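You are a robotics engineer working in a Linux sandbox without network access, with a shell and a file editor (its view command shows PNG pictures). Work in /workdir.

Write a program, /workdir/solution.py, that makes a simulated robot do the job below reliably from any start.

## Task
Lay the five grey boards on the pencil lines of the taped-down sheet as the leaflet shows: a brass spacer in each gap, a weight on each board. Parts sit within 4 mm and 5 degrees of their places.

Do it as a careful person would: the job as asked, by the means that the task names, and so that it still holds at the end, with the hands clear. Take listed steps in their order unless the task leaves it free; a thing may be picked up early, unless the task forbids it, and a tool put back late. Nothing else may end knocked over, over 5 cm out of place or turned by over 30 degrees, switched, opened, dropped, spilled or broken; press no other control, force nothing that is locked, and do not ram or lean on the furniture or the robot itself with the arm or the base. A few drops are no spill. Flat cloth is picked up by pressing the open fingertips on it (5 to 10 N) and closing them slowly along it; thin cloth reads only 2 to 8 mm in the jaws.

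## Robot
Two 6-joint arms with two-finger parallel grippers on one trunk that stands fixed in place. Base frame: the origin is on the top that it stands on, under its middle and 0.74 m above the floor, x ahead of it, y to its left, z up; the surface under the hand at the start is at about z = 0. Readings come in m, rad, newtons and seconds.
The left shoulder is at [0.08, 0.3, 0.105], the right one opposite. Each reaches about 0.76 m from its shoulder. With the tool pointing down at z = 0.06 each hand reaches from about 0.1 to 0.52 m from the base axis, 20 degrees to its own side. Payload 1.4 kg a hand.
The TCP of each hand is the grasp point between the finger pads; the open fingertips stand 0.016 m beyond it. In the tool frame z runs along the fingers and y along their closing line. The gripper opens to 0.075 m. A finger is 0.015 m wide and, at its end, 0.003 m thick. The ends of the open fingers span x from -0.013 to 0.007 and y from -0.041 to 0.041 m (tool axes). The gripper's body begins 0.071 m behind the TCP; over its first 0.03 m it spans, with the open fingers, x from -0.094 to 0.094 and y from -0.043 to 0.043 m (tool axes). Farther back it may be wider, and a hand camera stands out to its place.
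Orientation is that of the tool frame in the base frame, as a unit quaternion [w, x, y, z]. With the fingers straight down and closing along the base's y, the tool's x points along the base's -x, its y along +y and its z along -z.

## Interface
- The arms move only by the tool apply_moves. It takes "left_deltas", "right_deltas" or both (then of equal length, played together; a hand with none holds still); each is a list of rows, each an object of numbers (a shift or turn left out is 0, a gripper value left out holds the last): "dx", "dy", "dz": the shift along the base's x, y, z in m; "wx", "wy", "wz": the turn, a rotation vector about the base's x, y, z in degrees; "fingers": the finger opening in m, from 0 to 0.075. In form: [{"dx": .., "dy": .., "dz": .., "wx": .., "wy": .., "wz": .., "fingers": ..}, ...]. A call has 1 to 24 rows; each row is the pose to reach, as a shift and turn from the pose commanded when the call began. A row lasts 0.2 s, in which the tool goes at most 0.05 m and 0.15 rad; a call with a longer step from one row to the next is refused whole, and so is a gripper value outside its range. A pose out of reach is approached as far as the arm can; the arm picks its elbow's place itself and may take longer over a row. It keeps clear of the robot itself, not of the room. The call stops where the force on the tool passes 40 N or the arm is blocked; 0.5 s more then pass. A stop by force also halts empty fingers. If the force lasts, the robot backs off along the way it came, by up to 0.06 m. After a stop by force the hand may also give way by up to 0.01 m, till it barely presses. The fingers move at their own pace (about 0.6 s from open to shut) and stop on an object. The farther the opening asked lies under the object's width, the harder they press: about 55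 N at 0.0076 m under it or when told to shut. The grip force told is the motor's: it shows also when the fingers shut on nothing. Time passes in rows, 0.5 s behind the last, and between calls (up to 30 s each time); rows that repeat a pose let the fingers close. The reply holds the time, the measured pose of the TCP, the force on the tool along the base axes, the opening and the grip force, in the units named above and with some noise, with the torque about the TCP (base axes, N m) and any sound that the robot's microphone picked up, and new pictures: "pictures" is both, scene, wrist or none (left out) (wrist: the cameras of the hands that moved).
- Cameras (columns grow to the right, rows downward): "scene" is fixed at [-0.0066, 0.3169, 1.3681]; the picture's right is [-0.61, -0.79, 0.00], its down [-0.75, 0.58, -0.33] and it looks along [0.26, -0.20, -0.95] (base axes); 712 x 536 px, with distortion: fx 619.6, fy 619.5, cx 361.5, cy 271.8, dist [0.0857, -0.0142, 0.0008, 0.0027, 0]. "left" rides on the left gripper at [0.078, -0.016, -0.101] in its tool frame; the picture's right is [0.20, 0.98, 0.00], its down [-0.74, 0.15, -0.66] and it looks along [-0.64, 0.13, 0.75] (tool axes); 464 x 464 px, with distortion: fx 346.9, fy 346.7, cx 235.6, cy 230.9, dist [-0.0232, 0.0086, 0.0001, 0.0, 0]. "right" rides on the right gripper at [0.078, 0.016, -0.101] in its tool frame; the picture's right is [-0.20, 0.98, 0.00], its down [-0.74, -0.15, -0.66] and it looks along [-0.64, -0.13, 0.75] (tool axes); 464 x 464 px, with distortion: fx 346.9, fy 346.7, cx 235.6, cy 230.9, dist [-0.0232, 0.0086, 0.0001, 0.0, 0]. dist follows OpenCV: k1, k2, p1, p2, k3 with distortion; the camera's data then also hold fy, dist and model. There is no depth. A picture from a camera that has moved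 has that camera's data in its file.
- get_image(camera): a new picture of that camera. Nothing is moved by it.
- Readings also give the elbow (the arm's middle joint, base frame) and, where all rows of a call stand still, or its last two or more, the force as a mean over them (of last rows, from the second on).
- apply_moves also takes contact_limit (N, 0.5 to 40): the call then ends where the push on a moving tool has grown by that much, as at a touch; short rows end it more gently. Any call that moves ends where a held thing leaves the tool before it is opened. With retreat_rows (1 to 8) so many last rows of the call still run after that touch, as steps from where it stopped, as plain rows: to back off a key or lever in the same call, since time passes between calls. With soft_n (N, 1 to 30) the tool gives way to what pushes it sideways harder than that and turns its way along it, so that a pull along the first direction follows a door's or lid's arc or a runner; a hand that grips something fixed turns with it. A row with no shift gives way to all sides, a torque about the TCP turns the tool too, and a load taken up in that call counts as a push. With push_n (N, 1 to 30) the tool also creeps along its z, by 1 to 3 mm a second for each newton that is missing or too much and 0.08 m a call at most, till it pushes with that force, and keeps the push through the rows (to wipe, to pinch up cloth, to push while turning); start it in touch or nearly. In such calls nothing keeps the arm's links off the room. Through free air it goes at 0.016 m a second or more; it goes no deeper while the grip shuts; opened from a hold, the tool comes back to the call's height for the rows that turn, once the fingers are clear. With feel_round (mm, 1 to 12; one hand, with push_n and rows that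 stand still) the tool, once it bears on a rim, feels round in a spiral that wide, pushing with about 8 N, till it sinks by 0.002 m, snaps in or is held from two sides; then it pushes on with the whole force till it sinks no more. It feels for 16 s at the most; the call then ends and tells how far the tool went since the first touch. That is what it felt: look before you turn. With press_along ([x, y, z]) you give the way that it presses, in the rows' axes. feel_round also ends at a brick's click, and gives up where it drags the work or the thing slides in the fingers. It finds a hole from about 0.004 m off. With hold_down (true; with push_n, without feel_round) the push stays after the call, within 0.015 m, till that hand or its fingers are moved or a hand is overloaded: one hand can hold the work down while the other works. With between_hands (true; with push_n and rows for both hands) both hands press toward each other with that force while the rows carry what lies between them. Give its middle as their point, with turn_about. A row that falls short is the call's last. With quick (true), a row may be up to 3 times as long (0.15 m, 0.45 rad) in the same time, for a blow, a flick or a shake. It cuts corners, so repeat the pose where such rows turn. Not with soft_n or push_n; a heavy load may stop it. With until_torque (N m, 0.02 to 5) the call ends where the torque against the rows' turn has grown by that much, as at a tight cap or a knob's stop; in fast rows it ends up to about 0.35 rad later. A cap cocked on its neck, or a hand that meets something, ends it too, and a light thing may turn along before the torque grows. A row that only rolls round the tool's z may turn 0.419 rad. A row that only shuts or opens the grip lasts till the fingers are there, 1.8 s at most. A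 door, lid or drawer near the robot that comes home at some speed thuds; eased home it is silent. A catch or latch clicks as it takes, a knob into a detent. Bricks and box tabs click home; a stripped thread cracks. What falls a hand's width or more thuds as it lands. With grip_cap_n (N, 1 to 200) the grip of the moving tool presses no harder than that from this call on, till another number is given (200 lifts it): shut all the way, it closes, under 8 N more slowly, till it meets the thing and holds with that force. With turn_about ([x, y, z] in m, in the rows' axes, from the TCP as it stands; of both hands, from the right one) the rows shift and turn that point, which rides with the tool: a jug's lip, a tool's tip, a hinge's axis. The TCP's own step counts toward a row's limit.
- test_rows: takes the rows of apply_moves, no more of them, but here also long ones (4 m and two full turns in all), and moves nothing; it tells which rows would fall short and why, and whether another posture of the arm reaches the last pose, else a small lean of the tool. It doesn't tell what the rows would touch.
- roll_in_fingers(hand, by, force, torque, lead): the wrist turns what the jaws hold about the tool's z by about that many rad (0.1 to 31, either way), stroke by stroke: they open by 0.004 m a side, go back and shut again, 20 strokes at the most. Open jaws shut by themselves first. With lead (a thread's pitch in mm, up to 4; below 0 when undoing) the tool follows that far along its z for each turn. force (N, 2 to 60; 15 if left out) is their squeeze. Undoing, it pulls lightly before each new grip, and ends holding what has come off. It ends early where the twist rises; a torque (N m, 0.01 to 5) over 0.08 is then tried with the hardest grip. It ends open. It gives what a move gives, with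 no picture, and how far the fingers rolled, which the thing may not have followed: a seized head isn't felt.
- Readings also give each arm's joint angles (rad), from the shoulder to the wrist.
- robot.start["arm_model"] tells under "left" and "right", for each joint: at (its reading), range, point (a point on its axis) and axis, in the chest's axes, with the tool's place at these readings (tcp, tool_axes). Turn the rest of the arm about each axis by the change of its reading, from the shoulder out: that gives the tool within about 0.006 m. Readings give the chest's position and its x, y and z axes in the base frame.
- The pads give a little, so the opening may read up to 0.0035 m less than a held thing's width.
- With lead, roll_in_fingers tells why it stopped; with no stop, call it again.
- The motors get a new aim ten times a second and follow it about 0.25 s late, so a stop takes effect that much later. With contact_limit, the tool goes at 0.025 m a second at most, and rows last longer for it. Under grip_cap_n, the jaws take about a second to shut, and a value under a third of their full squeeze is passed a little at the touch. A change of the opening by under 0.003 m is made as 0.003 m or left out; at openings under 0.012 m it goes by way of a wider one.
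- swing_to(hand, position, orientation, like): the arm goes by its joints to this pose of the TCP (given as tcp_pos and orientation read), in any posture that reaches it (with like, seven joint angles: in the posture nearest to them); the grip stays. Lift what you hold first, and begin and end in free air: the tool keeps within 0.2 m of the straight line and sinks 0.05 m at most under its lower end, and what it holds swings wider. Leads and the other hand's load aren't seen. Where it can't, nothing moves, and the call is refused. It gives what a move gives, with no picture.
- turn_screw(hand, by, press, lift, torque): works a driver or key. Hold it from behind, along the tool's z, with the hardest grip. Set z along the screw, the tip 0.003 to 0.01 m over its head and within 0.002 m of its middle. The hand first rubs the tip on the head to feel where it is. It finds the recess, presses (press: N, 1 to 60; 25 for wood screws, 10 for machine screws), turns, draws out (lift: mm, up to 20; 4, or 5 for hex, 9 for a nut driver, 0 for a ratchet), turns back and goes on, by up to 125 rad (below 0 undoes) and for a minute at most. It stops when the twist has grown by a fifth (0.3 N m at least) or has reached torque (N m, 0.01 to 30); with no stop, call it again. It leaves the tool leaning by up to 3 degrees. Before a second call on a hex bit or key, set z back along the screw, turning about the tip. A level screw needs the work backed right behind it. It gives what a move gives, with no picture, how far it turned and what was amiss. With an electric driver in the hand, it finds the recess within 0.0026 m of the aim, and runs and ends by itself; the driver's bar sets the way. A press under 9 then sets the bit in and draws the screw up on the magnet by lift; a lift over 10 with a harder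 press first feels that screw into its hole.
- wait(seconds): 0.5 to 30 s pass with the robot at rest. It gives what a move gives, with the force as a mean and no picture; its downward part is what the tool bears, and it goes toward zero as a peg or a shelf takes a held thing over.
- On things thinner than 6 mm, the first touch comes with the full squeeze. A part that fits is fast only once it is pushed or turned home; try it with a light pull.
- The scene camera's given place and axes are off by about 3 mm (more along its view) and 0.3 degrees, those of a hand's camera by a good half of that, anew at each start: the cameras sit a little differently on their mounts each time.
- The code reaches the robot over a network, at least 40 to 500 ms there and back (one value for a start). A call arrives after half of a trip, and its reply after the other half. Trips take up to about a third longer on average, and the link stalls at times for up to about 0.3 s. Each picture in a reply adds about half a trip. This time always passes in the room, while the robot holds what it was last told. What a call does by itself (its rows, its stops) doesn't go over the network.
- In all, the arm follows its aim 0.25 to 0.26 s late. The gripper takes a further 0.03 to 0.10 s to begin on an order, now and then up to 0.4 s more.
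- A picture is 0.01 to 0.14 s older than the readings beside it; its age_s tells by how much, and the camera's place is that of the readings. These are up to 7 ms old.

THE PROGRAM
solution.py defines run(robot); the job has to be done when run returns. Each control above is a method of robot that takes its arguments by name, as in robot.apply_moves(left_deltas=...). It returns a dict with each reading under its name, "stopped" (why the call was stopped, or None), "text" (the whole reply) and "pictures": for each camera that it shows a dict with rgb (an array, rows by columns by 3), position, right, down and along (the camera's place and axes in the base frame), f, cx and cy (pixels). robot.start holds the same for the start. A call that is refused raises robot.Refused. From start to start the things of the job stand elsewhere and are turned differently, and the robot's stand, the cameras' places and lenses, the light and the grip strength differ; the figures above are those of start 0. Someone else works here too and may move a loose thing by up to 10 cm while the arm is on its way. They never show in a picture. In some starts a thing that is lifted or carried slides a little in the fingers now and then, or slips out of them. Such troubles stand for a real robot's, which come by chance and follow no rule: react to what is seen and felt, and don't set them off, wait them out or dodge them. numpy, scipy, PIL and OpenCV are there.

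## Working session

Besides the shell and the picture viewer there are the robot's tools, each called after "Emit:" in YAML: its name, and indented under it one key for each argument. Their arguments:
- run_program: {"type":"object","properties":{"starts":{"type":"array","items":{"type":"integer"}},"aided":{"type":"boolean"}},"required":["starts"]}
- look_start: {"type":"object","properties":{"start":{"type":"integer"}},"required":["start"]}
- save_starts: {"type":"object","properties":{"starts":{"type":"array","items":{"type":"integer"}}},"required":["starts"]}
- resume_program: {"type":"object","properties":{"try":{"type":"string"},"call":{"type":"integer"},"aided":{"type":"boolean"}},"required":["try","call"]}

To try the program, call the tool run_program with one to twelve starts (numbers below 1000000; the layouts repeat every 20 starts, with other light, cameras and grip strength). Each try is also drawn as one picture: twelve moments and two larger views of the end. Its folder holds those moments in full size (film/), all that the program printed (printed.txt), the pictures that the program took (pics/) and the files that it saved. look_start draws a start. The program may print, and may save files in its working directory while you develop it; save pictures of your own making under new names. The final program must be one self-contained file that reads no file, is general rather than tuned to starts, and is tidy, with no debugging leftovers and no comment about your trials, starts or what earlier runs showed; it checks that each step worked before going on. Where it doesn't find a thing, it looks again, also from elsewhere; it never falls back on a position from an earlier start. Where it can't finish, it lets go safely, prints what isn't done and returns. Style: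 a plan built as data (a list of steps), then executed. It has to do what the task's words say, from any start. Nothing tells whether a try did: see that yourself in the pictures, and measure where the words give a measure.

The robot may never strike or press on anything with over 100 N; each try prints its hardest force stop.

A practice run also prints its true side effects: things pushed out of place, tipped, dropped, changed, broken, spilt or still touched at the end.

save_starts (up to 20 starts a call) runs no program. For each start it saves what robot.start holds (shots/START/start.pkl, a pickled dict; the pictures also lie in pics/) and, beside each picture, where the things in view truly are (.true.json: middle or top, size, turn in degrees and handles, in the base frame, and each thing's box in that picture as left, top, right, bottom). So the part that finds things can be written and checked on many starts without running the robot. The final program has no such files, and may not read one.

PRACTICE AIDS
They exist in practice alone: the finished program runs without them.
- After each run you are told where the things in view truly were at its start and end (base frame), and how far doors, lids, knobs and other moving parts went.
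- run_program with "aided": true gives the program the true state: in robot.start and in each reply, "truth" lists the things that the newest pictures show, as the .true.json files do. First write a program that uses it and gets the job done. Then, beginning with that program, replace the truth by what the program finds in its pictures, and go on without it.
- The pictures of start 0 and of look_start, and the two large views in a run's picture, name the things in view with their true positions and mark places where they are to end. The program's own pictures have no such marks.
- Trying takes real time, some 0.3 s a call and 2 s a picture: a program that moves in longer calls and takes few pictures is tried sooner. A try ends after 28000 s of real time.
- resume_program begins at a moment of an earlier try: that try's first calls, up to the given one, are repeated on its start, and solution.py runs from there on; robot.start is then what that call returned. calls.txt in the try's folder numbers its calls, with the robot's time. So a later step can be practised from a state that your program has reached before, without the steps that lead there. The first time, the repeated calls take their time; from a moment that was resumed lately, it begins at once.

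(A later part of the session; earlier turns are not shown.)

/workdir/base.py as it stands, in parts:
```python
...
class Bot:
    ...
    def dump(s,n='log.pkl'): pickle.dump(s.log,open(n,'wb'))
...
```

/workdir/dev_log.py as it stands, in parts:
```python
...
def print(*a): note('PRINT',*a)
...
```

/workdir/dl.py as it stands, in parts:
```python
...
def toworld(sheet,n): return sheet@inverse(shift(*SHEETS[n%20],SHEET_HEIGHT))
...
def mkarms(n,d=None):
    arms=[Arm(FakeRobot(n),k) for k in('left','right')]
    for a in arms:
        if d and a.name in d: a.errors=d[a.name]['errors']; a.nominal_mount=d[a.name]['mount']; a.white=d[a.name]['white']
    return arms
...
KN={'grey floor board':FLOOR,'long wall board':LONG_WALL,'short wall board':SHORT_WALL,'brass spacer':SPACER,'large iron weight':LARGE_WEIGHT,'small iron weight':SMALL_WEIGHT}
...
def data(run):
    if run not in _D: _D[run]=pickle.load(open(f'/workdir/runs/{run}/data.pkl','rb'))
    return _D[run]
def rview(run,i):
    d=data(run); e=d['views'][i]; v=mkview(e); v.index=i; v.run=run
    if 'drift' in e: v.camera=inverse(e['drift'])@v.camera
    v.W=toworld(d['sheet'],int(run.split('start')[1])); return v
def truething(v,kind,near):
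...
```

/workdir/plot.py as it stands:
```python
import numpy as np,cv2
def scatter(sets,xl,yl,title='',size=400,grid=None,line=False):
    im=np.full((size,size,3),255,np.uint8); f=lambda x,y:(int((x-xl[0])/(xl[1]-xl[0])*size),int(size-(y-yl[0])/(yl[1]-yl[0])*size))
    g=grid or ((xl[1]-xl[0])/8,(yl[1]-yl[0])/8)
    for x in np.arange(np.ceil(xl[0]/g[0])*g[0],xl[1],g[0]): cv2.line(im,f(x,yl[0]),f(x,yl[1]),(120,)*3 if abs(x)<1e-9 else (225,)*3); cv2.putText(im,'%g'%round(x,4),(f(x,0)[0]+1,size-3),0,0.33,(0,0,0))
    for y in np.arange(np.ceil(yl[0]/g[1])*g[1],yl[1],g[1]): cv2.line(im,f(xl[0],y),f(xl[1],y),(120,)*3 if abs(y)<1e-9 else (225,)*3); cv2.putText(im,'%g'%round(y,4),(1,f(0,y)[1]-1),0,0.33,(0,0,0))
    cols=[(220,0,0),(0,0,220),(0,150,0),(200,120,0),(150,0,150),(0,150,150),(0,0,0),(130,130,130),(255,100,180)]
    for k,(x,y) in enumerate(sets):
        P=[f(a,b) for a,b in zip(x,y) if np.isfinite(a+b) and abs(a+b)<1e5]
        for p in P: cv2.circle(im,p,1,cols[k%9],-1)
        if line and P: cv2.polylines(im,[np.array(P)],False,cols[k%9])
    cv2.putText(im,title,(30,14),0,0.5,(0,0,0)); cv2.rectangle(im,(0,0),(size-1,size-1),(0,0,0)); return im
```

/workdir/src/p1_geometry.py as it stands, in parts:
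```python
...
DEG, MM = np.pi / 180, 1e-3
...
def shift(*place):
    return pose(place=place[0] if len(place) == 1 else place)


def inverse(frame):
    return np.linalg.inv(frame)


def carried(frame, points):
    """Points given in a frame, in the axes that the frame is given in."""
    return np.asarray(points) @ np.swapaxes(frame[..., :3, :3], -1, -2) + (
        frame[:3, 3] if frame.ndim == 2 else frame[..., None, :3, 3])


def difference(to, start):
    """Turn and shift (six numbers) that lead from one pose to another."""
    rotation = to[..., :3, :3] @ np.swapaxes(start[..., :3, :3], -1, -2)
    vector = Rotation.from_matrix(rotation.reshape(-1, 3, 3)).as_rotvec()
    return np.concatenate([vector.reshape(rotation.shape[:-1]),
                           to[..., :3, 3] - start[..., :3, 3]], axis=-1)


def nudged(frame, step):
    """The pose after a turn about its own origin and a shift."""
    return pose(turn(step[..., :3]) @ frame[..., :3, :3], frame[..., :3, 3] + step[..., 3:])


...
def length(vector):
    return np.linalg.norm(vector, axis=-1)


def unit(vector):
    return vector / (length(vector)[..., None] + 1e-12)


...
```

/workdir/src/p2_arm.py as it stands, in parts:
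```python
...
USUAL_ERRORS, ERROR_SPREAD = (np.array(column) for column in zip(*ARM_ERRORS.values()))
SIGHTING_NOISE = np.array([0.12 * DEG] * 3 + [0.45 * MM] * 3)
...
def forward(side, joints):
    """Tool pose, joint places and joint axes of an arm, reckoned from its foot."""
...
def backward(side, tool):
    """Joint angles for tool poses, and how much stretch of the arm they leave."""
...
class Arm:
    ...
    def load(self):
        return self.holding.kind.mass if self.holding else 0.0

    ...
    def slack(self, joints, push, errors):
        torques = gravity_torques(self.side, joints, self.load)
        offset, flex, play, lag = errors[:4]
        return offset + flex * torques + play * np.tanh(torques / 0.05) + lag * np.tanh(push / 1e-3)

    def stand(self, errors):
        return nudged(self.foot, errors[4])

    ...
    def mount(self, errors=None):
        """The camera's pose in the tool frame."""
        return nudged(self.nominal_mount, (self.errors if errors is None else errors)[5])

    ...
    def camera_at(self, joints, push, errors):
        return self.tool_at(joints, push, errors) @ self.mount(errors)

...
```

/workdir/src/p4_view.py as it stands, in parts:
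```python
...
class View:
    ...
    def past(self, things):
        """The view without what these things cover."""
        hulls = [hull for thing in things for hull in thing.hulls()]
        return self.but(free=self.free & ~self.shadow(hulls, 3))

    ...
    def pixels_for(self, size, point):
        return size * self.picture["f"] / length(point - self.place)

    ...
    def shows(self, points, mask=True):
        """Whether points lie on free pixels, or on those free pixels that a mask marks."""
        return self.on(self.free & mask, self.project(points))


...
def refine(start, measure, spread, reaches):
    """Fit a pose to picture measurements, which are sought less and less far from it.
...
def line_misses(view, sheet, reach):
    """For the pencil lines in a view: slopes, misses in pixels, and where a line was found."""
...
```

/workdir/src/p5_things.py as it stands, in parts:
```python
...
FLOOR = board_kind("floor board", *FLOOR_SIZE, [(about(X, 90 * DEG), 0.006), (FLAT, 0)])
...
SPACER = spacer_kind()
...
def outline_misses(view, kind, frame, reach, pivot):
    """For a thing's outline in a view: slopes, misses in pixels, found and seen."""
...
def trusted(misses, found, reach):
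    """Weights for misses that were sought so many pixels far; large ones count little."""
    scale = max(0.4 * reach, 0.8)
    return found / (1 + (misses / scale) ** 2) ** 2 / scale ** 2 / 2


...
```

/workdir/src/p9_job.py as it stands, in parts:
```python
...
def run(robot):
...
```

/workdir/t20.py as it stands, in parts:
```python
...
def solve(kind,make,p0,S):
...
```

Emit:
run_program:
  starts: [1,10,18,6,25,31,53,79]
  aided: true

```text
start 1: the program ran to its end; ended at 315 s after 175 calls; force stops 0; side effects: none; picture: runs/016_start1/film.png
truly, at the start (base frame, m): grey floor board middle [0.515, -0.2, 0.061], turned 0.0 degrees; long wall board middle [0.471, 0.483, 0.021], turned -89.0 degrees; long wall board middle [0.472, 0.41, 0.021], turned -90.0 degrees; short wall board middle [0.324, 0.492, 0.021], turned -88.0 degrees; short wall board middle [0.32, 0.401, 0.021], turned -73.0 degrees; brass spacer middle [0.644, -0.084, 0.012], turned 133.0 degrees; brass spacer middle [0.233, -0.162, 0.012], turned 80.0 degrees; brass spacer middle [0.351, -0.05, 0.021], turned -109.0 degrees; brass spacer middle [0.201, -0.232, 0.012], turned 51.0 degrees; large iron weight middle [0.168, -0.078, 0.022], turned -25.0 degrees; small iron weight middle [0.589, -0.249, 0.022], turned 68.0 degrees; small iron weight middle [0.325, -0.279, 0.022], turned -2.0 degrees; small iron weight middle [0.184, 0.05, 0.022], turned -151.0 degrees; small iron weight middle [0.421, -0.224, 0.022], turned 63.0 degrees; six-sided bottom board middle [0.33, -0.375, 0.059], turned -180.0 degrees; pressing pad middle [0.465, -0.375, 0.015], turned -90.0 degrees
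truly, at the end (base frame, m): grey floor board middle [0.515, -0.2, 0.061], turned 0.0 degrees; long wall board middle [0.471, 0.483, 0.021], turned -89.0 degrees; long wall board middle [0.472, 0.41, 0.021], turned -90.0 degrees; short wall board middle [0.324, 0.492, 0.021], turned -88.0 degrees; short wall board middle [0.32, 0.401, 0.021], turned -73.0 degrees; brass spacer middle [0.644, -0.084, 0.012], turned 133.0 degrees; brass spacer middle [0.233, -0.162, 0.012], turned 80.0 degrees; brass spacer middle [0.351, -0.05, 0.021], turned -109.0 degrees; brass spacer middle [0.201, -0.232, 0.012], turned 51.0 degrees; large iron weight middle [0.168, -0.078, 0.022], turned -25.0 degrees; small iron weight middle [0.589, -0.249, 0.022], turned 68.0 degrees; small iron weight middle [0.325, -0.279, 0.022], turned -2.0 degrees; small iron weight middle [0.184, 0.05, 0.022], turned -151.0 degrees; small iron weight middle [0.421, -0.224, 0.022], turned 63.0 degrees; leaflet middle [0.644, 0.19, 0.133], turned -90.0 degrees; small wall board middle [0.31, -0.515, 0.029], turned -90.0 degrees

start 10: the program ran to its end; ended at 333 s after 176 calls; force stops 0; side effects: none; picture: runs/016_start10/film.png
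truly, at the start (base frame, m): grey floor board middle [0.515, -0.35, 0.061], turned 0.0 degrees; long wall board middle [0.472, 0.34, 0.021], turned -88.0 degrees; long wall board middle [0.47, 0.248, 0.021], turned -96.0 degrees; short wall board middle [0.326, 0.336, 0.021], turned -85.0 degrees; short wall board middle [0.322, 0.248, 0.021], turned -80.0 degrees; brass spacer middle [0.336, -0.166, 0.009], turned 104.0 degrees; brass spacer middle [0.169, -0.114, 0.012], turned 42.0 degrees; brass spacer middle [0.391, -0.428, 0.012], turned -71.0 degrees; brass spacer middle [0.189, -0.375, 0.012], turned -126.0 degrees; large iron weight middle [0.586, -0.241, 0.022], turned 57.0 degrees; small iron weight middle [0.683, -0.296, 0.022], turned -47.0 degrees; small iron weight middle [0.555, -0.43, 0.022], turned 170.0 degrees; small iron weight middle [0.463, -0.172, 0.022], turned -140.0 degrees; small iron weight middle [0.442, -0.23, 0.022], turned -124.0 degrees; six-sided bottom board middle [0.33, -0.525, 0.059], turned -180.0 degrees; pressing pad middle [0.465, -0.525, 0.015], turned -90.0 degrees
truly, at the end (base frame, m): grey floor board middle [0.512, -0.35, 0.061], turned 180.0 degrees; long wall board middle [0.472, 0.34, 0.021], turned -88.0 degrees; long wall board middle [0.47, 0.248, 0.021], turned -96.0 degrees; short wall board middle [0.326, 0.336, 0.021], turned -85.0 degrees; short wall board middle [0.322, 0.248, 0.021], turned -80.0 degrees; brass spacer middle [0.336, -0.166, 0.009], turned 104.0 degrees; brass spacer middle [0.169, -0.114, 0.012], turned 42.0 degrees; brass spacer middle [0.391, -0.428, 0.012], turned -71.0 degrees; brass spacer middle [0.189, -0.375, 0.012], turned -126.0 degrees; large iron weight middle [0.586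, -0.241, 0.022], turned 57.0 degrees; small iron weight middle [0.683, -0.296, 0.022], turned -47.0 degrees; small iron weight middle [0.555, -0.43, 0.022], turned 170.0 degrees; small iron weight middle [0.463, -0.172, 0.022], turned -140.0 degrees; small iron weight middle [0.442, -0.23, 0.022], turned -124.0 degrees; leaflet middle [0.647, 0.05, 0.133], turned -91.0 degrees; six-sided bottom board middle [0.33, -0.525, 0.059], turned -180.0 degrees

start 18: the program ran to its end; ended at 401 s after 183 calls; force stops 0; side effects: none; picture: runs/016_start18/film.png
truly, at the start (base frame, m): grey floor board middle [0.465, -0.3, 0.061], turned 0.0 degrees; long wall board middle [0.419, 0.391, 0.021], turned -96.0 degrees; long wall board middle [0.422, 0.3, 0.021], turned -92.0 degrees; short wall board middle [0.275, 0.389, 0.021], turned -99.0 degrees; short wall board middle [0.278, 0.298, 0.021], turned -81.0 degrees; brass spacer middle [0.148, -0.227, 0.012], turned -147.0 degrees; brass spacer middle [0.193, -0.196, 0.009], turned -2.0 degrees; brass spacer middle [0.31, -0.286, 0.02], turned 95.0 degrees; brass spacer middle [0.489, -0.187, 0.012], turned -85.0 degrees; large iron weight middle [0.353, -0.347, 0.022], turned 107.0 degrees; small iron weight middle [0.38, -0.208, 0.022], turned 128.0 degrees; small iron weight middle [0.418, -0.35, 0.022], turned 174.0 degrees; small iron weight middle [0.617, -0.342, 0.022], turned -172.0 degrees; small iron weight middle [0.624, -0.212, 0.022], turned 162.0 degrees; pressing pad middle [0.415, -0.475, 0.015], turned -90.0 degrees; leaflet middle [0.6, 0.08, 0.133], turned -91.0 degrees
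truly, at the end (base frame, m): grey floor board middle [0.465, -0.3, 0.061], turned 0.0 degrees; long wall board middle [0.419, 0.391, 0.021], turned -96.0 degrees; long wall board middle [0.422, 0.3, 0.021], turned -92.0 degrees; short wall board middle [0.275, 0.389, 0.021], turned -99.0 degrees; short wall board middle [0.278, 0.298, 0.021], turned -81.0 degrees; brass spacer middle [0.148, -0.227, 0.012], turned -147.0 degrees; brass spacer middle [0.193, -0.196, 0.009], turned -2.0 degrees; brass spacer middle [0.31, -0.286, 0.02], turned 95.0 degrees; brass spacer middle [0.489, -0.187, 0.012], turned -85.0 degrees; large iron weight middle [0.353, -0.347, 0.022], turned 107.0 degrees; small iron weight middle [0.38, -0.208, 0.022], turned 128.0 degrees; small iron weight middle [0.418, -0.35, 0.022], turned 174.0 degrees; small iron weight middle [0.617, -0.342, 0.022], turned -172.0 degrees; small iron weight middle [0.624, -0.212, 0.022], turned 162.0 degrees; leaflet middle [0.604, 0.08, 0.133], turned -90.0 degrees; six-sided bottom board middle [0.28, -0.475, 0.059], turned -180.0 degrees

start 6: the program ran to its end; ended at 354 s after 137 calls; force stops 1, the hardest at 40 N; side effects: none; picture: runs/016_start6/film.png
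truly, at the start (base frame, m): grey floor board middle [0.365, -0.2, 0.061], turned 0.0 degrees; long wall board middle [0.322, 0.49, 0.021], turned -88.0 degrees; long wall board middle [0.322, 0.4, 0.021], turned -92.0 degrees; short wall board middle [0.172, 0.49, 0.021], turned -91.0 degrees; short wall board middle [0.167, 0.406, 0.021], turned -83.0 degrees; brass spacer middle [0.258, -0.115, 0.012], turned 83.0 degrees; brass spacer middle [0.302, -0.195, 0.012], turned 178.0 degrees; brass spacer middle [-0.03, -0.193, 0.012], turned -155.0 degrees; brass spacer middle [0.417, -0.3, 0.012], turned 19.0 degrees; large iron weight middle [0.522, -0.161, 0.022], turned 145.0 degrees; small iron weight middle [0.485, -0.067, 0.022], turned -138.0 degrees; small iron weight middle [0.303, -0.271, 0.022], turned 32.0 degrees; small iron weight middle [0.276, -0.032, 0.022], turned 95.0 degrees; small iron weight middle [0.396, -0.101, 0.022], turned -77.0 degrees; leaflet middle [0.501, 0.193, 0.133], turned -90.0 degrees; pressing pad middle [0.315, -0.375, 0.015], turned -90.0 degrees
truly, at the end (base frame, m): grey floor board middle [0.365, -0.2, 0.061], turned 0.0 degrees; long wall board middle [0.322, 0.49, 0.021], turned -88.0 degrees; long wall board middle [0.322, 0.4, 0.021], turned -92.0 degrees; short wall board middle [0.172, 0.49, 0.021], turned -91.0 degrees; short wall board middle [0.167, 0.406, 0.021], turned -83.0 degrees; brass spacer middle [0.258, -0.115, 0.012], turned 83.0 degrees; brass spacer middle [0.302, -0.195, 0.012], turned 178.0 degrees; brass spacer middle [-0.03, -0.193, 0.012], turned -155.0 degrees; brass spacer middle [0.417, -0.3, 0.012], turned 19.0 degrees; large iron weight middle [0.522, -0.161, 0.022], turned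 145.0 degrees; small iron weight middle [0.485, -0.067, 0.022], turned -138.0 degrees; small iron weight middle [0.303, -0.271, 0.022], turned 32.0 degrees; small iron weight middle [0.276, -0.032, 0.022], turned 95.0 degrees; small iron weight middle [0.396, -0.101, 0.022], turned -77.0 degrees; leaflet middle [0.501, 0.193, 0.133], turned -90.0 degrees; small wall board middle [0.16, -0.515, 0.029], turned -90.0 degrees

start 25: the program ran to its end; ended at 301 s after 172 calls; force stops 0; side effects: none; picture: runs/016_start25/film.png
truly, at the start (base frame, m): grey floor board middle [0.515, -0.1, 0.061], turned 0.0 degrees; long wall board middle [0.469, 0.592, 0.021], turned -86.0 degrees; long wall board middle [0.472, 0.498, 0.021], turned -89.0 degrees; short wall board middle [0.324, 0.586, 0.021], turned -89.0 degrees; short wall board middle [0.332, 0.495, 0.021], turned -92.0 degrees; brass spacer middle [0.661, 0.024, 0.012], turned -96.0 degrees; brass spacer middle [0.155, -0.17, 0.012], turned -157.0 degrees; brass spacer middle [0.64, -0.135, 0.012], turned -9.0 degrees; brass spacer middle [0.411, 0.017, 0.012], turned 88.0 degrees; large iron weight middle [0.501, 0.053, 0.022], turned -92.0 degrees; small iron weight middle [0.397, -0.131, 0.022], turned 11.0 degrees; small iron weight middle [0.403, -0.056, 0.022], turned 72.0 degrees; small iron weight middle [0.114, 0.004, 0.022], turned 17.0 degrees; small iron weight middle [0.45, -0.189, 0.022], turned -170.0 degrees; six-sided bottom board middle [0.33, -0.275, 0.059], turned -180.0 degrees; pressing pad middle [0.465, -0.275, 0.015], turned -90.0 degrees
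truly, at the end (base frame, m): grey floor board middle [0.518, -0.1, 0.061], turned 0.0 degrees; long wall board middle [0.469, 0.592, 0.021], turned -86.0 degrees; long wall board middle [0.472, 0.498, 0.021], turned -89.0 degrees; short wall board middle [0.324, 0.586, 0.021], turned -89.0 degrees; short wall board middle [0.332, 0.495, 0.021], turned -92.0 degrees; brass spacer middle [0.661, 0.024, 0.012], turned -96.0 degrees; brass spacer middle [0.155, -0.17, 0.012], turned -157.0 degrees; brass spacer middle [0.64, -0.135, 0.012], turned -9.0 degrees; brass spacer middle [0.411, 0.017, 0.012], turned 88.0 degrees; large iron weight middle [0.501, 0.053, 0.022], turned -92.0 degrees; small iron weight middle [0.397, -0.131, 0.022], turned 11.0 degrees; small iron weight middle [0.403, -0.056, 0.022], turned 72.0 degrees; small iron weight middle [0.114, 0.004, 0.022], turned 17.0 degrees; small iron weight middle [0.45, -0.189, 0.022], turned -170.0 degrees; leaflet middle [0.644, 0.29, 0.133], turned -90.0 degrees; small wall board middle [0.31, -0.415, 0.029], turned -90.0 degrees

start 31: the program ran to its end; ended at 350 s after 179 calls; force stops 0; side effects: none; picture: runs/016_start31/film.png
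truly, at the start (base frame, m): grey floor board middle [0.515, -0.1, 0.061], turned 0.0 degrees; long wall board middle [0.476, 0.593, 0.021], turned -91.0 degrees; long wall board middle [0.472, 0.5, 0.021], turned -92.0 degrees; short wall board middle [0.318, 0.585, 0.021], turned -83.0 degrees; short wall board middle [0.312, 0.491, 0.021], turned -90.0 degrees; brass spacer middle [0.337, -0.015, 0.021], turned 35.0 degrees; brass spacer middle [0.179, -0.152, 0.012], turned -105.0 degrees; brass spacer middle [0.439, -0.114, 0.012], turned -178.0 degrees; brass spacer middle [0.401, -0.183, 0.012], turned -90.0 degrees; large iron weight middle [0.426, -0.01, 0.022], turned 66.0 degrees; small iron weight middle [0.234, -0.05, 0.022], turned -173.0 degrees; small iron weight middle [0.433, 0.071, 0.022], turned -10.0 degrees; small iron weight middle [0.649, -0.028, 0.022], turned 133.0 degrees; small iron weight middle [0.537, 0.014, 0.022], turned -41.0 degrees; six-sided bottom board middle [0.33, -0.275, 0.059], turned -180.0 degrees; pressing pad middle [0.465, -0.275, 0.015], turned -90.0 degrees
truly, at the end (base frame, m): grey floor board middle [0.518, -0.1, 0.061], turned 0.0 degrees; long wall board middle [0.476, 0.593, 0.021], turned -91.0 degrees; long wall board middle [0.472, 0.5, 0.021], turned -92.0 degrees; short wall board middle [0.318, 0.585, 0.021], turned -83.0 degrees; short wall board middle [0.312, 0.491, 0.021], turned -90.0 degrees; brass spacer middle [0.337, -0.015, 0.021], turned 35.0 degrees; brass spacer middle [0.179, -0.152, 0.012], turned -105.0 degrees; brass spacer middle [0.439, -0.114, 0.012], turned -178.0 degrees; brass spacer middle [0.401, -0.183, 0.012], turned -90.0 degrees; large iron weight middle [0.426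, -0.01, 0.022], turned 66.0 degrees; small iron weight middle [0.234, -0.05, 0.022], turned -173.0 degrees; small iron weight middle [0.433, 0.071, 0.022], turned -10.0 degrees; small iron weight middle [0.649, -0.028, 0.022], turned 133.0 degrees; small iron weight middle [0.537, 0.014, 0.022], turned -41.0 degrees; leaflet middle [0.644, 0.29, 0.133], turned -90.0 degrees; small wall board middle [0.31, -0.415, 0.029], turned -90.0 degrees

start 53: the program ran to its end; ended at 413 s after 184 calls; force stops 0; side effects: none; picture: runs/016_start53/film.png
truly, at the start (base frame, m): grey floor board middle [0.515, -0.1, 0.061], turned 0.0 degrees; long wall board middle [0.478, 0.583, 0.021], turned -93.0 degrees; long wall board middle [0.467, 0.503, 0.021], turned -88.0 degrees; short wall board middle [0.33, 0.584, 0.021], turned -94.0 degrees; short wall board middle [0.321, 0.499, 0.021], turned -87.0 degrees; brass spacer middle [0.693, -0.102, 0.012], turned -66.0 degrees; brass spacer middle [0.106, -0.099, 0.012], turned -34.0 degrees; brass spacer middle [0.422, -0.098, 0.012], turned -61.0 degrees; brass spacer middle [0.317, -0.127, 0.021], turned -26.0 degrees; large iron weight middle [0.492, 0.04, 0.022], turned 157.0 degrees; small iron weight middle [0.395, 0.056, 0.022], turned 139.0 degrees; small iron weight middle [0.16, 0.153, 0.022], turned -180.0 degrees; small iron weight middle [0.643, -0.027, 0.022], turned 41.0 degrees; small iron weight middle [0.388, -0.173, 0.022], turned -172.0 degrees; six-sided bottom board middle [0.33, -0.275, 0.059], turned -180.0 degrees; pressing pad middle [0.465, -0.275, 0.015], turned -90.0 degrees
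truly, at the end (base frame, m): grey floor board middle [0.515, -0.1, 0.061], turned -1.0 degrees; long wall board middle [0.478, 0.583, 0.021], turned -93.0 degrees; long wall board middle [0.467, 0.503, 0.021], turned -88.0 degrees; short wall board middle [0.33, 0.584, 0.021], turned -94.0 degrees; short wall board middle [0.321, 0.499, 0.021], turned -87.0 degrees; brass spacer middle [0.693, -0.102, 0.012], turned -66.0 degrees; brass spacer middle [0.106, -0.099, 0.012], turned -34.0 degrees; brass spacer middle [0.422, -0.098, 0.012], turned -61.0 degrees; brass spacer middle [0.317, -0.127, 0.021], turned -26.0 degrees; large iron weight middle [0.492, 0.04, 0.022], turned 157.0 degrees; small iron weight middle [0.395, 0.056, 0.022], turned 139.0 degrees; small iron weight middle [0.16, 0.153, 0.022], turned -180.0 degrees; small iron weight middle [0.643, -0.027, 0.022], turned 41.0 degrees; small iron weight middle [0.388, -0.173, 0.022], turned -172.0 degrees; leaflet middle [0.646, 0.293, 0.133], turned -90.0 degrees; small wall board middle [0.31, -0.415, 0.029], turned -90.0 degrees

start 79: the program ran to its end; ended at 409 s after 179 calls; force stops 0; side effects: none; picture: runs/016_start79/film.png
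truly, at the start (base frame, m): grey floor board middle [0.515, -0.1, 0.061], turned 0.0 degrees; long wall board middle [0.472, 0.59, 0.021], turned -88.0 degrees; long wall board middle [0.465, 0.505, 0.021], turned -96.0 degrees; short wall board middle [0.322, 0.59, 0.021], turned -92.0 degrees; short wall board middle [0.32, 0.497, 0.021], turned -84.0 degrees; brass spacer middle [0.507, 0.033, 0.012], turned 45.0 degrees; brass spacer middle [0.172, -0.074, 0.012], turned -13.0 degrees; brass spacer middle [0.315, -0.058, 0.019], turned -90.0 degrees; brass spacer middle [0.395, -0.142, 0.012], turned -1.0 degrees; large iron weight middle [0.415, 0.02, 0.022], turned -139.0 degrees; small iron weight middle [0.446, -0.062, 0.022], turned -137.0 degrees; small iron weight middle [0.386, -0.062, 0.022], turned 152.0 degrees; small iron weight middle [0.457, -0.166, 0.022], turned -32.0 degrees; six-sided bottom board middle [0.33, -0.275, 0.059], turned -180.0 degrees; pressing pad middle [0.465, -0.275, 0.015], turned -90.0 degrees; small wall board middle [0.382, -0.415, 0.029], turned -90.0 degrees
truly, at the end (base frame, m): grey floor board middle [0.515, -0.1, 0.061], turned 0.0 degrees; long wall board middle [0.472, 0.59, 0.021], turned -88.0 degrees; long wall board middle [0.465, 0.505, 0.021], turned -96.0 degrees; short wall board middle [0.322, 0.59, 0.021], turned -92.0 degrees; short wall board middle [0.32, 0.497, 0.021], turned -84.0 degrees; brass spacer middle [0.172, -0.074, 0.012], turned -13.0 degrees; brass spacer middle [0.315, -0.058, 0.019], turned -90.0 degrees; brass spacer middle [0.395, -0.142, 0.012], turned -1.0 degrees; small iron weight middle [0.446, -0.062, 0.022], turned -137.0 degrees; small iron weight middle [0.386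, -0.062, 0.022], turned 152.0 degrees; small iron weight middle [0.457, -0.166, 0.022], turned -32.0 degrees; leaflet middle [0.649, 0.306, 0.133], turned -89.0 degrees; small wall board middle [0.31, -0.415, 0.029], turned -90.0 degrees; small wall board middle [0.346, -0.415, 0.029], turned -90.0 degrees; small wall board middle [0.382, -0.415, 0.029], turned -90.0 degrees; six-sided bottom board middle [0.33, -0.275, 0.059], turned -180.0 degrees
```

```bash
cd /workdir && grep -h -A1 -E "STOP|PRINT|CRASH" runs/016_*/events.txt | cut -c1-330 | head -12; cat > t33.py <<'E'
# true camera poses for all sweep views -> sweep.pkl
from dl import *
from multiprocessing import Pool
def camfit(v,T,sheet):
    bare=v.past(T); own=[v.past([o for o in T if o is not th and length(o.middle-v.place)<length(th.middle-v.place)]) for th in T]
    def measure(fr,radius):
        parts=[]
        for th,o in zip(T,own):
            if th.kind is SPACER: continue
            f=fr@inverse(v.camera)@th.pose; px=max(v.pixels_for(radius,th.middle),2.)
            s,m,fo,_=outline_misses(o,th.kind,f,round(px),fr[:3,3]); parts.append((s,m,trusted(m,fo,px)))
        f=fr@inverse(v.camera)@sheet; px=max(v.pixels_for(min(radius,0.004),f[:3,3]),2.); s,m,fo=line_misses(bare,f,round(px)); s[:,:3]+=np.cross(f[:3,3]-fr[:3,3],s[:,3:]); parts.append((s,m,trusted(m,fo,px)))
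        measure.last=[np.concatenate(c) for c in zip(*parts)]; return measure.last
    best=None
    for dx in (0,-0.005,0.005,-0.01,0.01):
        fr=refine(shift(dx,0,0)@v.camera,measure,[0.01]*3+[0.02]*3,np.array([10,7,5,3,2,0,0,0])*MM)[0]; s,m,w=measure(fr,0)
        if best is None or w.sum()>best[0]: best=w.sum(),v.camera@inverse(fr)@v.camera,s.T*w@s
    return best
def job(run):
    d=data(run); n=int(run.split('start')[1]); out=[]
    for i,e in enumerate(d['views']):
        if e['tag']!='sweep': continue
        v=rview(run,i); T=[truething(v,KN[t['name']],carried(v.W,t['centre'])) for t in e['truth'] if t['name'] in KN]
        T=[t for t in T if v.shows(t.middle) and t.kind is not FLOOR]; w,cam,H=camfit(v,T,d['sheet'])
        out.append(dict(n=n,i=i,name=e['name'],joints=e['joints'],push=e['aim']-e['joints'],cam=cam,H=H,w=w,model=v.camera))
    return n,out,{k:d[k] for k in('left','right','sheet')}
if __name__=='__main__':
    R=Pool(2).map(job,[r[5:] for r in sorted(glob.glob('runs/016_*'))]); pickle.dump(R,open('sweep.pkl','wb'))
E
python t33.py; cat > t34.py <<'E'
from dl import *
np.set_printoptions(precision=1)
for n,out,d in pickle.load(open('sweep.pkl','rb')):
    for name in('right','left'):
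        O=[o for o in out if o['name']==name]; print(n,name,'off',d[name]['errors'][0][3:]/DEG)
        for b in sorted({round(o['joints'][0]/DEG/8) for o in O}):
            L=[o for o in O if round(o['joints'][0]/DEG/8)==b and o['w']>25]
            rad=lambda o:(carried(o['cam'],[0,0,.2])-carried(o['model'],[0,0,.2]))@unit((o['model'][:3,3]-[.06,.3 if name=='left' else -.3,0])*[1,1,0])*1e3
            if L: print('   b%3d'%(L[0]['joints'][0]/DEG),' '.join('%d:%.1f'%(o['joints'][2]/DEG,rad(o)) for o in L))
E
python t34.py | head -60
```

```text
  100    276 STOP t: 276.2 | left_tcp_pos: [0.1122, 0.4955, 0.2308] | left_orientation: [0.169, -0.595, 0.774, 0.136] | left_ft_force: [-0.4, 0.5, 0.3] | left_wrist_torque: [0.0, 0.02, 0.01] | left_width: 0.0749 | left_gripper_force: 0.1 | left_joint angles: [-1.3, -0.396, 0.0, 1.717, 1.384, 1.585, 0.007] | left_elbow: [0.0381, 
  100    276 PRINT the right arm stopped short (stopped in row 12 (right hand): the force on the tool passed its limit at 40 N (the readings are from after the stop); the commanded pose is now the measured one) t: 276.2
left_tcp_pos: [0.1122, 0.4955, 0.2308]
--
  101    280 STOP t: 280.4 | left_tcp_pos: [0.1122, 0.4955, 0.2308] | left_orientation: [0.17, -0.595, 0.774, 0.136] | left_ft_force: [0.1, -0.1, 0.9] | left_wrist_torque: [-0.02, -0.01, -0.01] | left_width: 0.0749 | left_gripper_force: 0.0 | left_joint angles: [-1.3, -0.396, 0.0, 1.717, 1.384, 1.583, 0.007] | left_elbow: [0.037
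  101    280 PRINT the right arm stopped short (stopped in row 14 (right hand): the arm was blocked (forearm on something outside); the commanded pose is now the measured one) t: 280.4
left_tcp_pos: [0.1122, 0.4955, 0.2308]
--
  106    292 STOP t: 291.9 | left_tcp_pos: [0.1122, 0.4955, 0.2308] | left_orientation: [0.17, -0.595, 0.774, 0.136] | left_ft_force: [1.3, 0.2, -0.7] | left_wrist_torque: [-0.02, -0.01, 0.0] | left_width: 0.0749 | left_gripper_force: 0.0 | left_joint angles: [-1.3, -0.396, 0.0, 1.717, 1.384, 1.583, 0.007] | left_elbow: [0.038, 
  106    292 PRINT the right arm stopped short (stopped in row 12 (right hand): the arm was blocked; the commanded pose is now the measured one) t: 291.9
left_tcp_pos: [0.1122, 0.4955, 0.2308]
--
1 right off [-3.9 -0.5  4.6]
   b 13 84:-0.6
   b 54 84:0.2 72:0.3 62:0.1 54:0.2 47:0.1 40:-0.1 34:2.0 31:3.0 23:6.1 19:-2.6
1 left off [-1.1 -1.1 -0.3]
   b 24 85:-0.0 72:0.6 62:0.5 54:0.3 47:-0.6 40:-0.1 35:0.2 30:-0.5 25:-2.0
10 right off [3.6 0.9 1.5]
   b 14 85:0.2 72:-0.3 62:-0.4 54:-0.7 47:-3.5 41:-6.4 27:-9.8 21:-11.5 13:-13.5
   b 43 85:1.4 72:1.2 62:0.9 55:1.2 47:1.5 42:1.4 33:-1.8 27:-4.9 20:-6.1 20:-5.4
10 left off [-0.8  2.1  0. ]
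   b 43 84:-0.5 72:0.7 62:0.9 54:1.1 46:0.0 40:0.4 33:0.1 27:0.3 22:0.8 23:-0.4
18 right off [ 1.9  0.2 -1.6]
   b -7 61:-1.8 54:-1.2 47:-1.4 41:-1.6 37:-2.0 27:-5.8 23:-6.8 19:-7.9
   b 13 62:-1.8 53:-2.1 45:-1.7 40:-1.6 34:-2.1 29:-5.0 24:-7.0 13:-7.5
   b 53 85:0.7 72:1.5 62:1.3 54:1.1 46:1.2 40:0.4 34:-0.2 30:0.9 24:-0.7 17:-3.9
18 left off [ 3.1 -0.3 -3.4]
   b 41 85:-1.0 72:-0.1 62:0.2 55:-0.1 47:-0.4 40:0.1 35:-1.8 27:-5.9 21:-7.5
25 right off [ 0.5 -0.3  3.1]
   b 13 85:-0.3 72:0.8 62:1.1
   b 61 85:-2.1 73:1.1 62:0.4 54:0.6 48:-0.4 41:0.1 36:-0.4 29:0.1 24:0.1 15:0.9
25 left off [-0.1  1.5 -1.4]
   b  6 85:-0.3 72:0.1 62:-0.9 53:-0.3 47:-0.7 40:-0.3
31 right off [-0.4  0.  -0.5]
   b 61 84:-0.2 72:1.8 62:2.4 54:2.0 48:0.1 41:0.9 35:0.5 31:0.0 27:-0.1 27:0.1
31 left off [-4.   0.7  0.4]
   b  7 85:-0.1 73:0.3 61:-0.7 55:-0.4 47:-0.2 39:2.5
53 right off [ 0.8 -0.  -3.4]
   b 13 84:1.2
   b 60 85:-1.8 72:1.7 62:2.2 54:1.2 47:0.3 41:0.1 36:-0.3 29:-0.4 23:-0.7 20:-0.7
53 left off [-4.8 -2.7  2.3]
   b  7 85:-1.4 72:-1.6 62:0.7 53:3.4 48:5.3 42:7.2
6 right off [2.8 0.4 1.4]
   b 13 85:-1.5 72:-0.8 53:-1.1
   b 70 85:-0.7 73:0.5 63:0.5 56:0.6 47:-0.7 42:-0.8 37:-0.8 31:-1.0 24:-1.5 18:-1.0
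6 left off [ 0.  -0.7 -2.2]
   b 40 83:-0.4 72:-0.3
79 right off [ 2.5 -2.7  2.6]
   b 60 25:0.0 19:-0.1
79 left off [-0.9 -1.8  2.9]
   b  6 85:-0.4 72:0.0 62:-0.2 54:-0.2 46:-1.1 40:-0.4 36:-1.0
```

```bash
cd /workdir && cat > t35.py <<'E'
from dl import *
from multiprocessing import Pool
R=pickle.load(open('sweep.pkl','rb')); np.set_printoptions(precision=2)
def model(a,J,push,err,var,L):
    foot=a.foot; tilt=nudged(foot,err[4]*[1,1,1,0,0,0]); side=a.side
    raw=lambda q,p:forward(side,q+a.slack(q,p,err))[0]
    inner=inverse(foot)@tilt if 'i' in var else np.eye(4); outer=foot if 'i' in var else tilt
    home=outer@inner@raw(a.home,0.0); c=outer[:3,:3].T@((foot@forward(side,a.home)[0])[:3,3]-home[:3,3])
    q1=J+a.slack(J,push,err); q2=backward(side,shift(c)@inner@forward(side,q1)[0])[0]
    base=J if 'r' in var else q1; dq=q2-base
    if 'c' in var: dq=np.clip(dq,-L,L)
    else:
        size=length(dq) if 'n' in var else np.abs(dq).max(-1); dq=dq*np.minimum(1,L/(size+1e-9))[...,None]
    return shift(err[4,3:])@outer@forward(side,base+dq)[0]
def fitarm(k,name,var,L,verbose=False):
    n,out,d=R[k]; a=mkarms(n,d)[name=='right']; a.home=a.joints.copy(); S=d[name]['sightings']; O=[o for o in out if o['name']==name and o['w']>25 and o['joints'][2]>20*DEG]
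    J=np.array([s[0] for s in S]+[o['joints'] for o in O]); P=np.array([s[1] for s in S]+[o['push'] for o in O]); C=np.array([s[2] for s in S]+[o['cam'] for o in O])
    ah=shift(0,0,.15); noise=np.tile(SIGHTING_NOISE,(len(J),1)); noise[len(S):]*=[3,3,3,1.5,1.5,1.5]
    def mis(x):
        e=USUAL_ERRORS+x.reshape(-1,6)*ERROR_SPREAD
        return (difference(model(a,J,P,e,var,L)@a.mount(e)@ah,C@ah)/noise).ravel()
    x=((a.errors-USUAL_ERRORS)/ERROR_SPREAD).ravel(); x[27:30]=0; I=np.eye(36)
    for it in range(6):
        r=mis(x); A=np.array([mis(x+1e-3*o)-r for o in I]).T/1e-3; w=1/(1+(r/3)**2) if it>1 else np.ones(len(r))
        x=x-np.linalg.solve(A.T*w@A+I,A.T*w@r+x)
    r=mis(x); e=USUAL_ERRORS+x.reshape(-1,6)*ERROR_SPREAD
    if verbose:
        Wi=inverse(toworld(d['sheet'],n)); rr=r.reshape(-1,6)*noise*1e3
        print(n,name[0],e[0]/DEG,e[4,:2]/DEG,carried(Wi,e[4,3:]+[.3,.1,0])*1e3-[300,100,0],'cal %.2f'%np.sqrt((rr[:len(S),3:]**2).mean()),' '.join('%d:%.0f'%(j[2]/DEG,length(q[3:])) for j,q in zip(J[len(S):],rr[len(S):]) if length(q[3:])>2.5))
    return (9*np.log1p((r/3)**2)).sum()+x@x
def total(a): return a,sum(fitarm(k,nm,*a) for k in range(len(R)) for nm in('left','right'))
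if __name__=='__main__':
    if len(sys.argv)>1:
        for k in range(len(R)):
            for nm in('left','right'): fitarm(k,nm,sys.argv[1],float(sys.argv[2]),True)
    else:
        for a,t in Pool(2).map(total,[('',9)]+[(v,L) for v in('','i','ic','ir') for L in(.12,.15,.18)]+[(v,L) for v in('n','in') for L in(.16,.2,.24)]): print(a,round(t))
E
time python t35.py
```

```text
('', 9) 1829
('', 0.12) 1879
('', 0.15) 1843
('', 0.18) 1832
('i', 0.12) 1852
('i', 0.15) 1828
('i', 0.18) 1820
('ic', 0.12) 2913
('ic', 0.15) 2574
('ic', 0.18) 2409
('ir', 0.12) 2802
('ir', 0.15) 2490
('ir', 0.18) 2306
('n', 0.16) 1918
('n', 0.2) 1833
('n', 0.24) 1833
('in', 0.16) 1890
('in', 0.2) 1837
('in', 0.24) 1850
real	1m10.930s
user	2m17.760s
sys	0m1.211s
```

```bash
cd /workdir && python t35.py i 9 | cut -c1-200; echo; python t35.py i 0.16 | cut -c1-200
```

```text
1 l [-0.39  0.84 -0.7  -1.02 -1.08 -0.32] [ 0.01 -1.39] [-0.26 -0.26 -0.29] cal 0.19 
1 r [-0.3  -0.13 -0.19 -4.28 -0.46  4.51] [-0.03 -0.53] [ 1.08 -0.74  0.02] cal 0.41 31:3 23:7
10 l [ 0.61 -0.11 -0.27 -0.88  2.07  0.04] [-0.19 -0.56] [0.35 0.86 0.01] cal 0.34 33:3
10 r [ 0.21 -0.13  0.07  3.62  0.95  1.52] [-0.16 -0.81] [ 0.65 -1.25  0.7 ] cal 0.42 47:3 41:7 27:3 21:4 27:4 20:7 20:4
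18 l [ 0.09  0.02 -0.38  3.14 -0.29 -3.25] [ 0.28 -0.67] [ 0.8   0.13 -0.6 ] cal 0.38 35:3 27:8 21:13
18 r [-0.07 -0.27  0.09  1.92  0.18 -1.69] [-0.06 -0.86] [-0.9   0.13  0.33] cal 0.47 27:3
25 l [ 0.55 -0.11 -0.27 -0.08  1.49 -1.35] [-0.2  -0.42] [-0.86  0.35 -0.24] cal 0.26 
25 r [ 0.02 -0.07 -0.06  0.47 -0.3   3.21] [-0.07 -0.89] [0.12 0.38 0.89] cal 0.41 
31 l [ 0.09 -0.13 -0.04 -4.14  0.73  0.45] [-0.19 -0.58] [-5.6  11.02 -1.23] cal 0.32 39:3
31 r [-0.03 -0.36 -0.14 -0.26  0.03 -0.59] [-0.18 -0.62] [-1.1   0.69  0.48] cal 0.62 62:3
53 l [-0.62 -0.82 -0.16 -5.13 -2.69  2.27] [ 0.19 -0.06] [-1.99 14.72 -0.69] cal 1.58 53:4 48:6 42:7
53 r [ 0.03 -0.71 -0.37  1.09 -0.11 -3.26] [ 0.14 -0.19] [ 0.75  0.64 -1.15] cal 0.74 85:3
6 l [-0.22  0.5  -0.2   0.08 -0.76 -2.05] [ 0.25 -1.38] [-0.08 -0.4  -0.59] cal 0.33 
6 r [-0.06 -0.39 -0.16  2.83  0.24  1.32] [-0.16 -0.58] [0.41 0.85 1.  ] cal 0.52 53:3
79 l [-0.5  -0.01 -0.79 -0.77 -1.75  2.88] [ 0.11 -0.97] [ 0.42  2.62 -2.59] cal 0.33 
79 r [-0.81  0.54 -0.6   2.49 -2.7   2.54] [-0.22 -0.66] [-0.14  0.93  0.41] cal 0.40 

1 l [-0.39  0.84 -0.7  -1.02 -1.08 -0.32] [ 0.01 -1.39] [-0.26 -0.26 -0.29] cal 0.19 
1 r [-0.21  0.05 -0.29 -4.2  -0.44  4.65] [ 0.08 -0.66] [ 1.55 -0.57 -0.11] cal 0.41 23:4
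10 l [ 0.61 -0.11 -0.27 -0.88  2.07  0.04] [-0.19 -0.56] [0.35 0.86 0.01] cal 0.34 33:3
10 r [ 0.26 -0.13  0.26  3.34  0.91  1.67] [-0.16 -0.91] [ 1.24 -1.06  0.75] cal 0.43 21:5 33:5 20:7 20:4
18 l [ 0.14  0.03 -0.2   2.99 -0.3  -3.15] [ 0.24 -0.77] [ 0.97 -0.07 -0.57] cal 0.40 27:5 21:13
18 r [-0.01 -0.22 -0.03  1.93  0.16 -1.54] [-0.07 -0.93] [-0.32  0.25  0.59] cal 0.46 27:3
25 l [ 0.55 -0.11 -0.27 -0.08  1.49 -1.35] [-0.2  -0.42] [-0.86  0.35 -0.24] cal 0.26 
25 r [ 0.02 -0.07 -0.06  0.47 -0.3   3.21] [-0.07 -0.89] [0.12 0.38 0.89] cal 0.41 
31 l [ 0.09 -0.13 -0.04 -4.14  0.73  0.45] [-0.19 -0.58] [-5.6  11.02 -1.23] cal 0.32 39:3
31 r [-0.03 -0.36 -0.14 -0.26  0.03 -0.59] [-0.18 -0.62] [-1.1   0.69  0.48] cal 0.62 62:3
53 l [-0.88 -1.05 -0.24 -5.1  -2.62  2.01] [0.01 0.22] [-3.49 13.25 -1.59] cal 1.80 53:4 48:6 42:7
53 r [ 0.03 -0.74 -0.35  1.09 -0.11 -3.25] [ 0.12 -0.18] [ 0.73  0.68 -1.11] cal 0.74 85:3
6 l [-0.22  0.5  -0.2   0.08 -0.76 -2.05] [ 0.25 -1.38] [-0.08 -0.4  -0.59] cal 0.33 
6 r [-0.06 -0.39 -0.16  2.83  0.24  1.32] [-0.16 -0.58] [0.41 0.85 1.  ] cal 0.52 53:3
79 l [-0.51 -0.01 -0.79 -0.78 -1.75  2.88] [ 0.11 -0.96] [ 0.41  2.6  -2.61] cal 0.36 
79 r [-0.81  0.54 -0.6   2.49 -2.7   2.54] [-0.22 -0.66] [-0.14  0.93  0.41] cal 0.40 
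```

```bash
cd /workdir && cat > t36.py <<'E'
from t35 import *
np.set_printoptions(precision=1)
for n,name in((53,'left'),(31,'left')):
    n,out,d=[r for r in R if r[0]==n][0]; a=mkarms(n,d)[name=='right']; Wi=inverse(toworld(d['sheet'],n)); print(n,a.errors[:4]/DEG,difference(Wi@a.stand(a.errors),a.foot)*([1/DEG]*3+[1e3]*3),a.errors[5]*([1/DEG]*3+[1e3]*3))
    S=list(d[name]['sightings'])+[(o['joints'],o['push'],o['cam']) for o in out if o['name']==name and o['w']>25]
    for j,p,c in S:
        tool=Wi@c@inverse(a.mount()); read=a.foot@forward(a.side,j)[0]; dd=difference(c,a.camera_at(j,p,a.errors))
        print((j/DEG).round(),'res',dd[3:]*1e3,dd[:3]/DEG,'tcp err',(tool-read)[:3,3]*1e3,'dq',(backward(a.side,inverse(a.foot)@tool)[0]-j)/DEG)
E
python t36.py | cut -c1-190
```

```text
53 [[-0.6 -0.6 -0.4 -4.8 -2.7  2.3]
 [ 0.   0.   0.1  0.2  0.1 -0. ]
 [ 0.   0.2 -0.   0.   0.2 -0. ]
 [-0.  -0.  -0.   0.   0.  -0. ]] [  0.2  -0.2   0.  -19.2   5.4  -0.3] [ 0.1 -0.2  0.   0.5 -1.6 -2.9]
[  3. -16. 108.  68.  88.  -5.] res [ 0.1 -1.   0.4] [-0.   0.1  0.3] tcp err [-0.9 -3.5  7.3] dq [-1.4 -4.6  2.6 -3.1 -2.7  1.8]
[ 65. -25. 119.  82. 135. -26.] res [ 1.1 -0.8  1.4] [0.6 0.1 0.2] tcp err [-17.2  -9.7  -7.5] dq [ 4.9 -0.9  0.1  1.4 -2.   9.9]
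[ -43.  -30.  119.   77.   53. -109.] res [ 1.   0.8 -0.6] [ 0.3 -0.3 -0.2] tcp err [-4.7 12.9 10.7] dq [-7.4 -1.3 -0.   1.2 -4.5 -6.5]
[ 29. -47. 124.  71. 106. 111.] res [-0.5  0.8  1.4] [-0.1  0.1 -0. ] tcp err [-9.5 -7.4 17.3] dq [ 3.7 -4.6 -0.2  0.  -0.2  5.8]
[-37. -20. 126.  66.  53.  42.] res [0.5 0.2 0.5] [-0.2  0.2  0.3] tcp err [-3.8 11.9  8.9] dq [-5.5 -2.2  0.7  0.1 -3.4 -3.5]
[ 30.  16.  88.  83. 121.  59.] res [-0.4 -1.2 -0.7] [ 0.2 -0.1 -0.1] tcp err [ -4.4 -11.5  -4.7] dq [ 0.8 -4.3  5.1 -5.2 -2.5  3.8]
[ 28. -57. 118.  82. 109. -57.] res [ 8.8 -0.  -0.6] [-0.3  0.3 -0.1] tcp err [-2.5 -9.1  7.3] dq [ 3.9 -2.5 -0.8 -1.3 -0.1  5.8]
[ -4. -31. 134.  49.  84.  85.] res [-0.7 -0.  -0.4] [ 0.2 -0.2  0. ] tcp err [-2.3  1.8 15. ] dq [-2.7 -5.6  2.  -1.6 -3.4  0.2]
[ -10.  -47.  138.   52.   71. -103.] res [ 0.2 -1.   0.1] [ 0.1 -0.  -0.1] tcp err [-6.6  1.4 16.7] dq [-4.7 -5.2  0.4  0.4 -5.1 -1.3]
[-12.   5.  87.  83.  70. -78.] res [-0.7  0.4 -0.6] [ 0.  -0.3 -0. ] tcp err [-1.   4.2  5. ] dq [-2.4 -4.6  4.3 -4.6 -2.7  0.3]
[ 7. 26. 85. 68. 90. -0.] res [-1.4 -1.4 -1.9] [-0.   0.1 -0. ] tcp err [-0.8 -4.4 -1.9] dq [-0.7 -4.9  6.9 -7.1 -2.5  2.1]
[ 7. 33. 72. 75. 90.  0.] res [-1.4  0.9 -1.5] [ 0.  0. -0.] tcp err [-0.8 -2.2 -1.7] dq [-1.  -5.6  8.2 -7.9 -2.5  1.8]
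[ 7. 37. 63. 80. 90. -0.] res [ 0.7 -1.  -2.4] [ 0.1  0.1 -0.2] tcp err [ 1.1 -3.6 -2.4] dq [-0.7 -5.5  8.7 -8.3 -2.4  2. ]
[ 8. 42. 54. 85. 90.  0.] res [ 4.2  1.5 -3.4] [-0.   0.2 -0. ] tcp err [ 4.3 -1.6 -4.1] dq [-1.1 -5.2  8.9 -8.7 -2.6  1.8]
[ 7. 44. 48. 86. 90. -0.] res [ 6.2  1.  -4.3] [ 0.1  0.3 -0.1] tcp err [ 6.2 -1.4 -3.9] dq [-1.1 -5.1  9.1 -9.  -2.4  1.8]
[ 7. 47. 43. 85. 90.  0.] res [ 7.4 -0.4 -5.4] [ 0.   0.1 -0.1] tcp err [ 7.8 -2.6 -3.5] dq [-0.9 -5.4 10.1 -9.8 -2.5  1.9]
31 [[ 0.  -0.1 -0.1 -4.   0.7  0.4]
 [ 0.   0.   0.1  0.2  0.1  0. ]
 [ 0.   0.1 -0.   0.   0.1  0.1]
 [-0.   0.  -0.   0.  -0.  -0. ]] [ -0.2  -0.6  -0.  -14.4  -1.3   0.8] [ 0.  -0.1 -0.  -2.6  0.8  4. ]
[  3. -18. 108.  69.  88.  -4.] res [ 0.3 -0.1  0.5] [-0.1  0.1  0.1] tcp err [-0.5 -0.1  5.1] dq [ 0.3 -3.6  2.  -2.4  0.6  0.9]
[ -44.  -30.  119.   78.   52. -111.] res [-0.5  0.2  0.2] [-0.   0.   0.1] tcp err [-8.  10.8  4.9] dq [-5.  -1.6  0.3  1.1 -1.  -5.5]
[ 44.  -2. 104.  82. 125.  98.] res [ 0.4 -0.3 -0.4] [ 0.1 -0.1  0.1] tcp err [ -3.  -10.8   1.8] dq [ 2.9 -1.9  1.6 -1.7  0.9  4.1]
[ 42. -41. 121.  73. 118. -75.] res [ 0.8 -0.1 -0.1] [ 0.  0. -0.] tcp err [-7.3 -7.   8.3] dq [ 6.6 -1.7 -0.3  0.9  4.   6.9]
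[  4. -28. 130.  56.  92. 113.] res [-0.4 -0.1  0.1] [ 0.  -0.1 -0.2] tcp err [-2.1  0.1  9. ] dq [ 0.7 -4.3  1.8 -1.7  0.9  0.9]
[-32. -14. 116.  72.  59.  48.] res [-0.2  0.3 -0.4] [-0.   0.1 -0.2] tcp err [-5.8  7.5 -0.7] dq [-2.4 -2.7  1.9 -1.5 -0.  -2.6]
[ -11.  -49.  137.   54.   70. -104.] res [ 0.4 -0.8  0.2] [ 0.  -0.  -0.1] tcp err [-5.4  2.7 12.2] dq [-1.3 -4.4  0.5 -0.1 -0.4 -0.6]
[ 35.   5.  92.  82. 118.  -7.] res [-0.3  0.  -0.2] [ 0. -0.  0.] tcp err [-3.8 -8.3  0.1] dq [ 2.2 -2.7  2.5 -2.8  1.   2.9]
[-13.   4.  89.  83.  71. -79.] res [-0.1 -0.1  0.3] [ 0.1 -0.1 -0.1] tcp err [-1.5  4.8  2.5] dq [-0.7 -3.7  3.5 -3.7  0.5 -0.3]
[ 17. -20.  99.  79.  99. -88.] res [-0.1  0.7 -0.4] [-0.2  0.1  0.2] tcp err [-3.7 -2.8  8. ] dq [ 1.6 -3.2  1.4 -2.1  1.1  2.1]
[ 7. 26. 86. 68. 90. -0.] res [-0.4 -0.6 -0.4] [ 0.  -0.  -0.1] tcp err [ 0.1 -2.6 -0.8] dq [ 0.6 -3.9  5.1 -5.4  0.6  0.9]
[ 7. 32. 73. 75. 90.  0.] res [-0.1 -0.5  0. ] [-0.  -0.1 -0.2] tcp err [ 0.5 -2.8 -0.4] dq [ 0.6 -4.1  5.8 -5.8  0.6  0.7]
[ 7. 38. 62. 81. 90. -0.] res [-0.8 -0.7 -0.6] [-0.1  0.  -0.1] tcp err [-0.3 -2.7 -1.2] dq [ 0.5 -4.7  7.2 -6.6  0.6  0.8]
[ 7. 41. 55. 84. 90.  0.] res [-0.1  1.1 -0.3] [-0.   0.   0.1] tcp err [ 0.5 -0.7 -0.9] dq [ 0.3 -4.9  7.8 -6.9  0.6  0.7]
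[ 7. 45. 48. 85. 90. -0.] res [-0.1 -0.3 -1.4] [ 0.1  0.1 -0.1] tcp err [ 0.5 -1.9 -1.4] dq [ 0.5 -5.5  9.2 -7.7  0.7  0.7]
[ 7. 49. 40. 86. 90. -0.] res [ 2.3 -1.  -3.8] [ 0.1  0.  -0.2] tcp err [ 3.1 -2.4 -2.4] dq [ 0.5 -5.7 10.5 -8.8  0.7  0.7]
```

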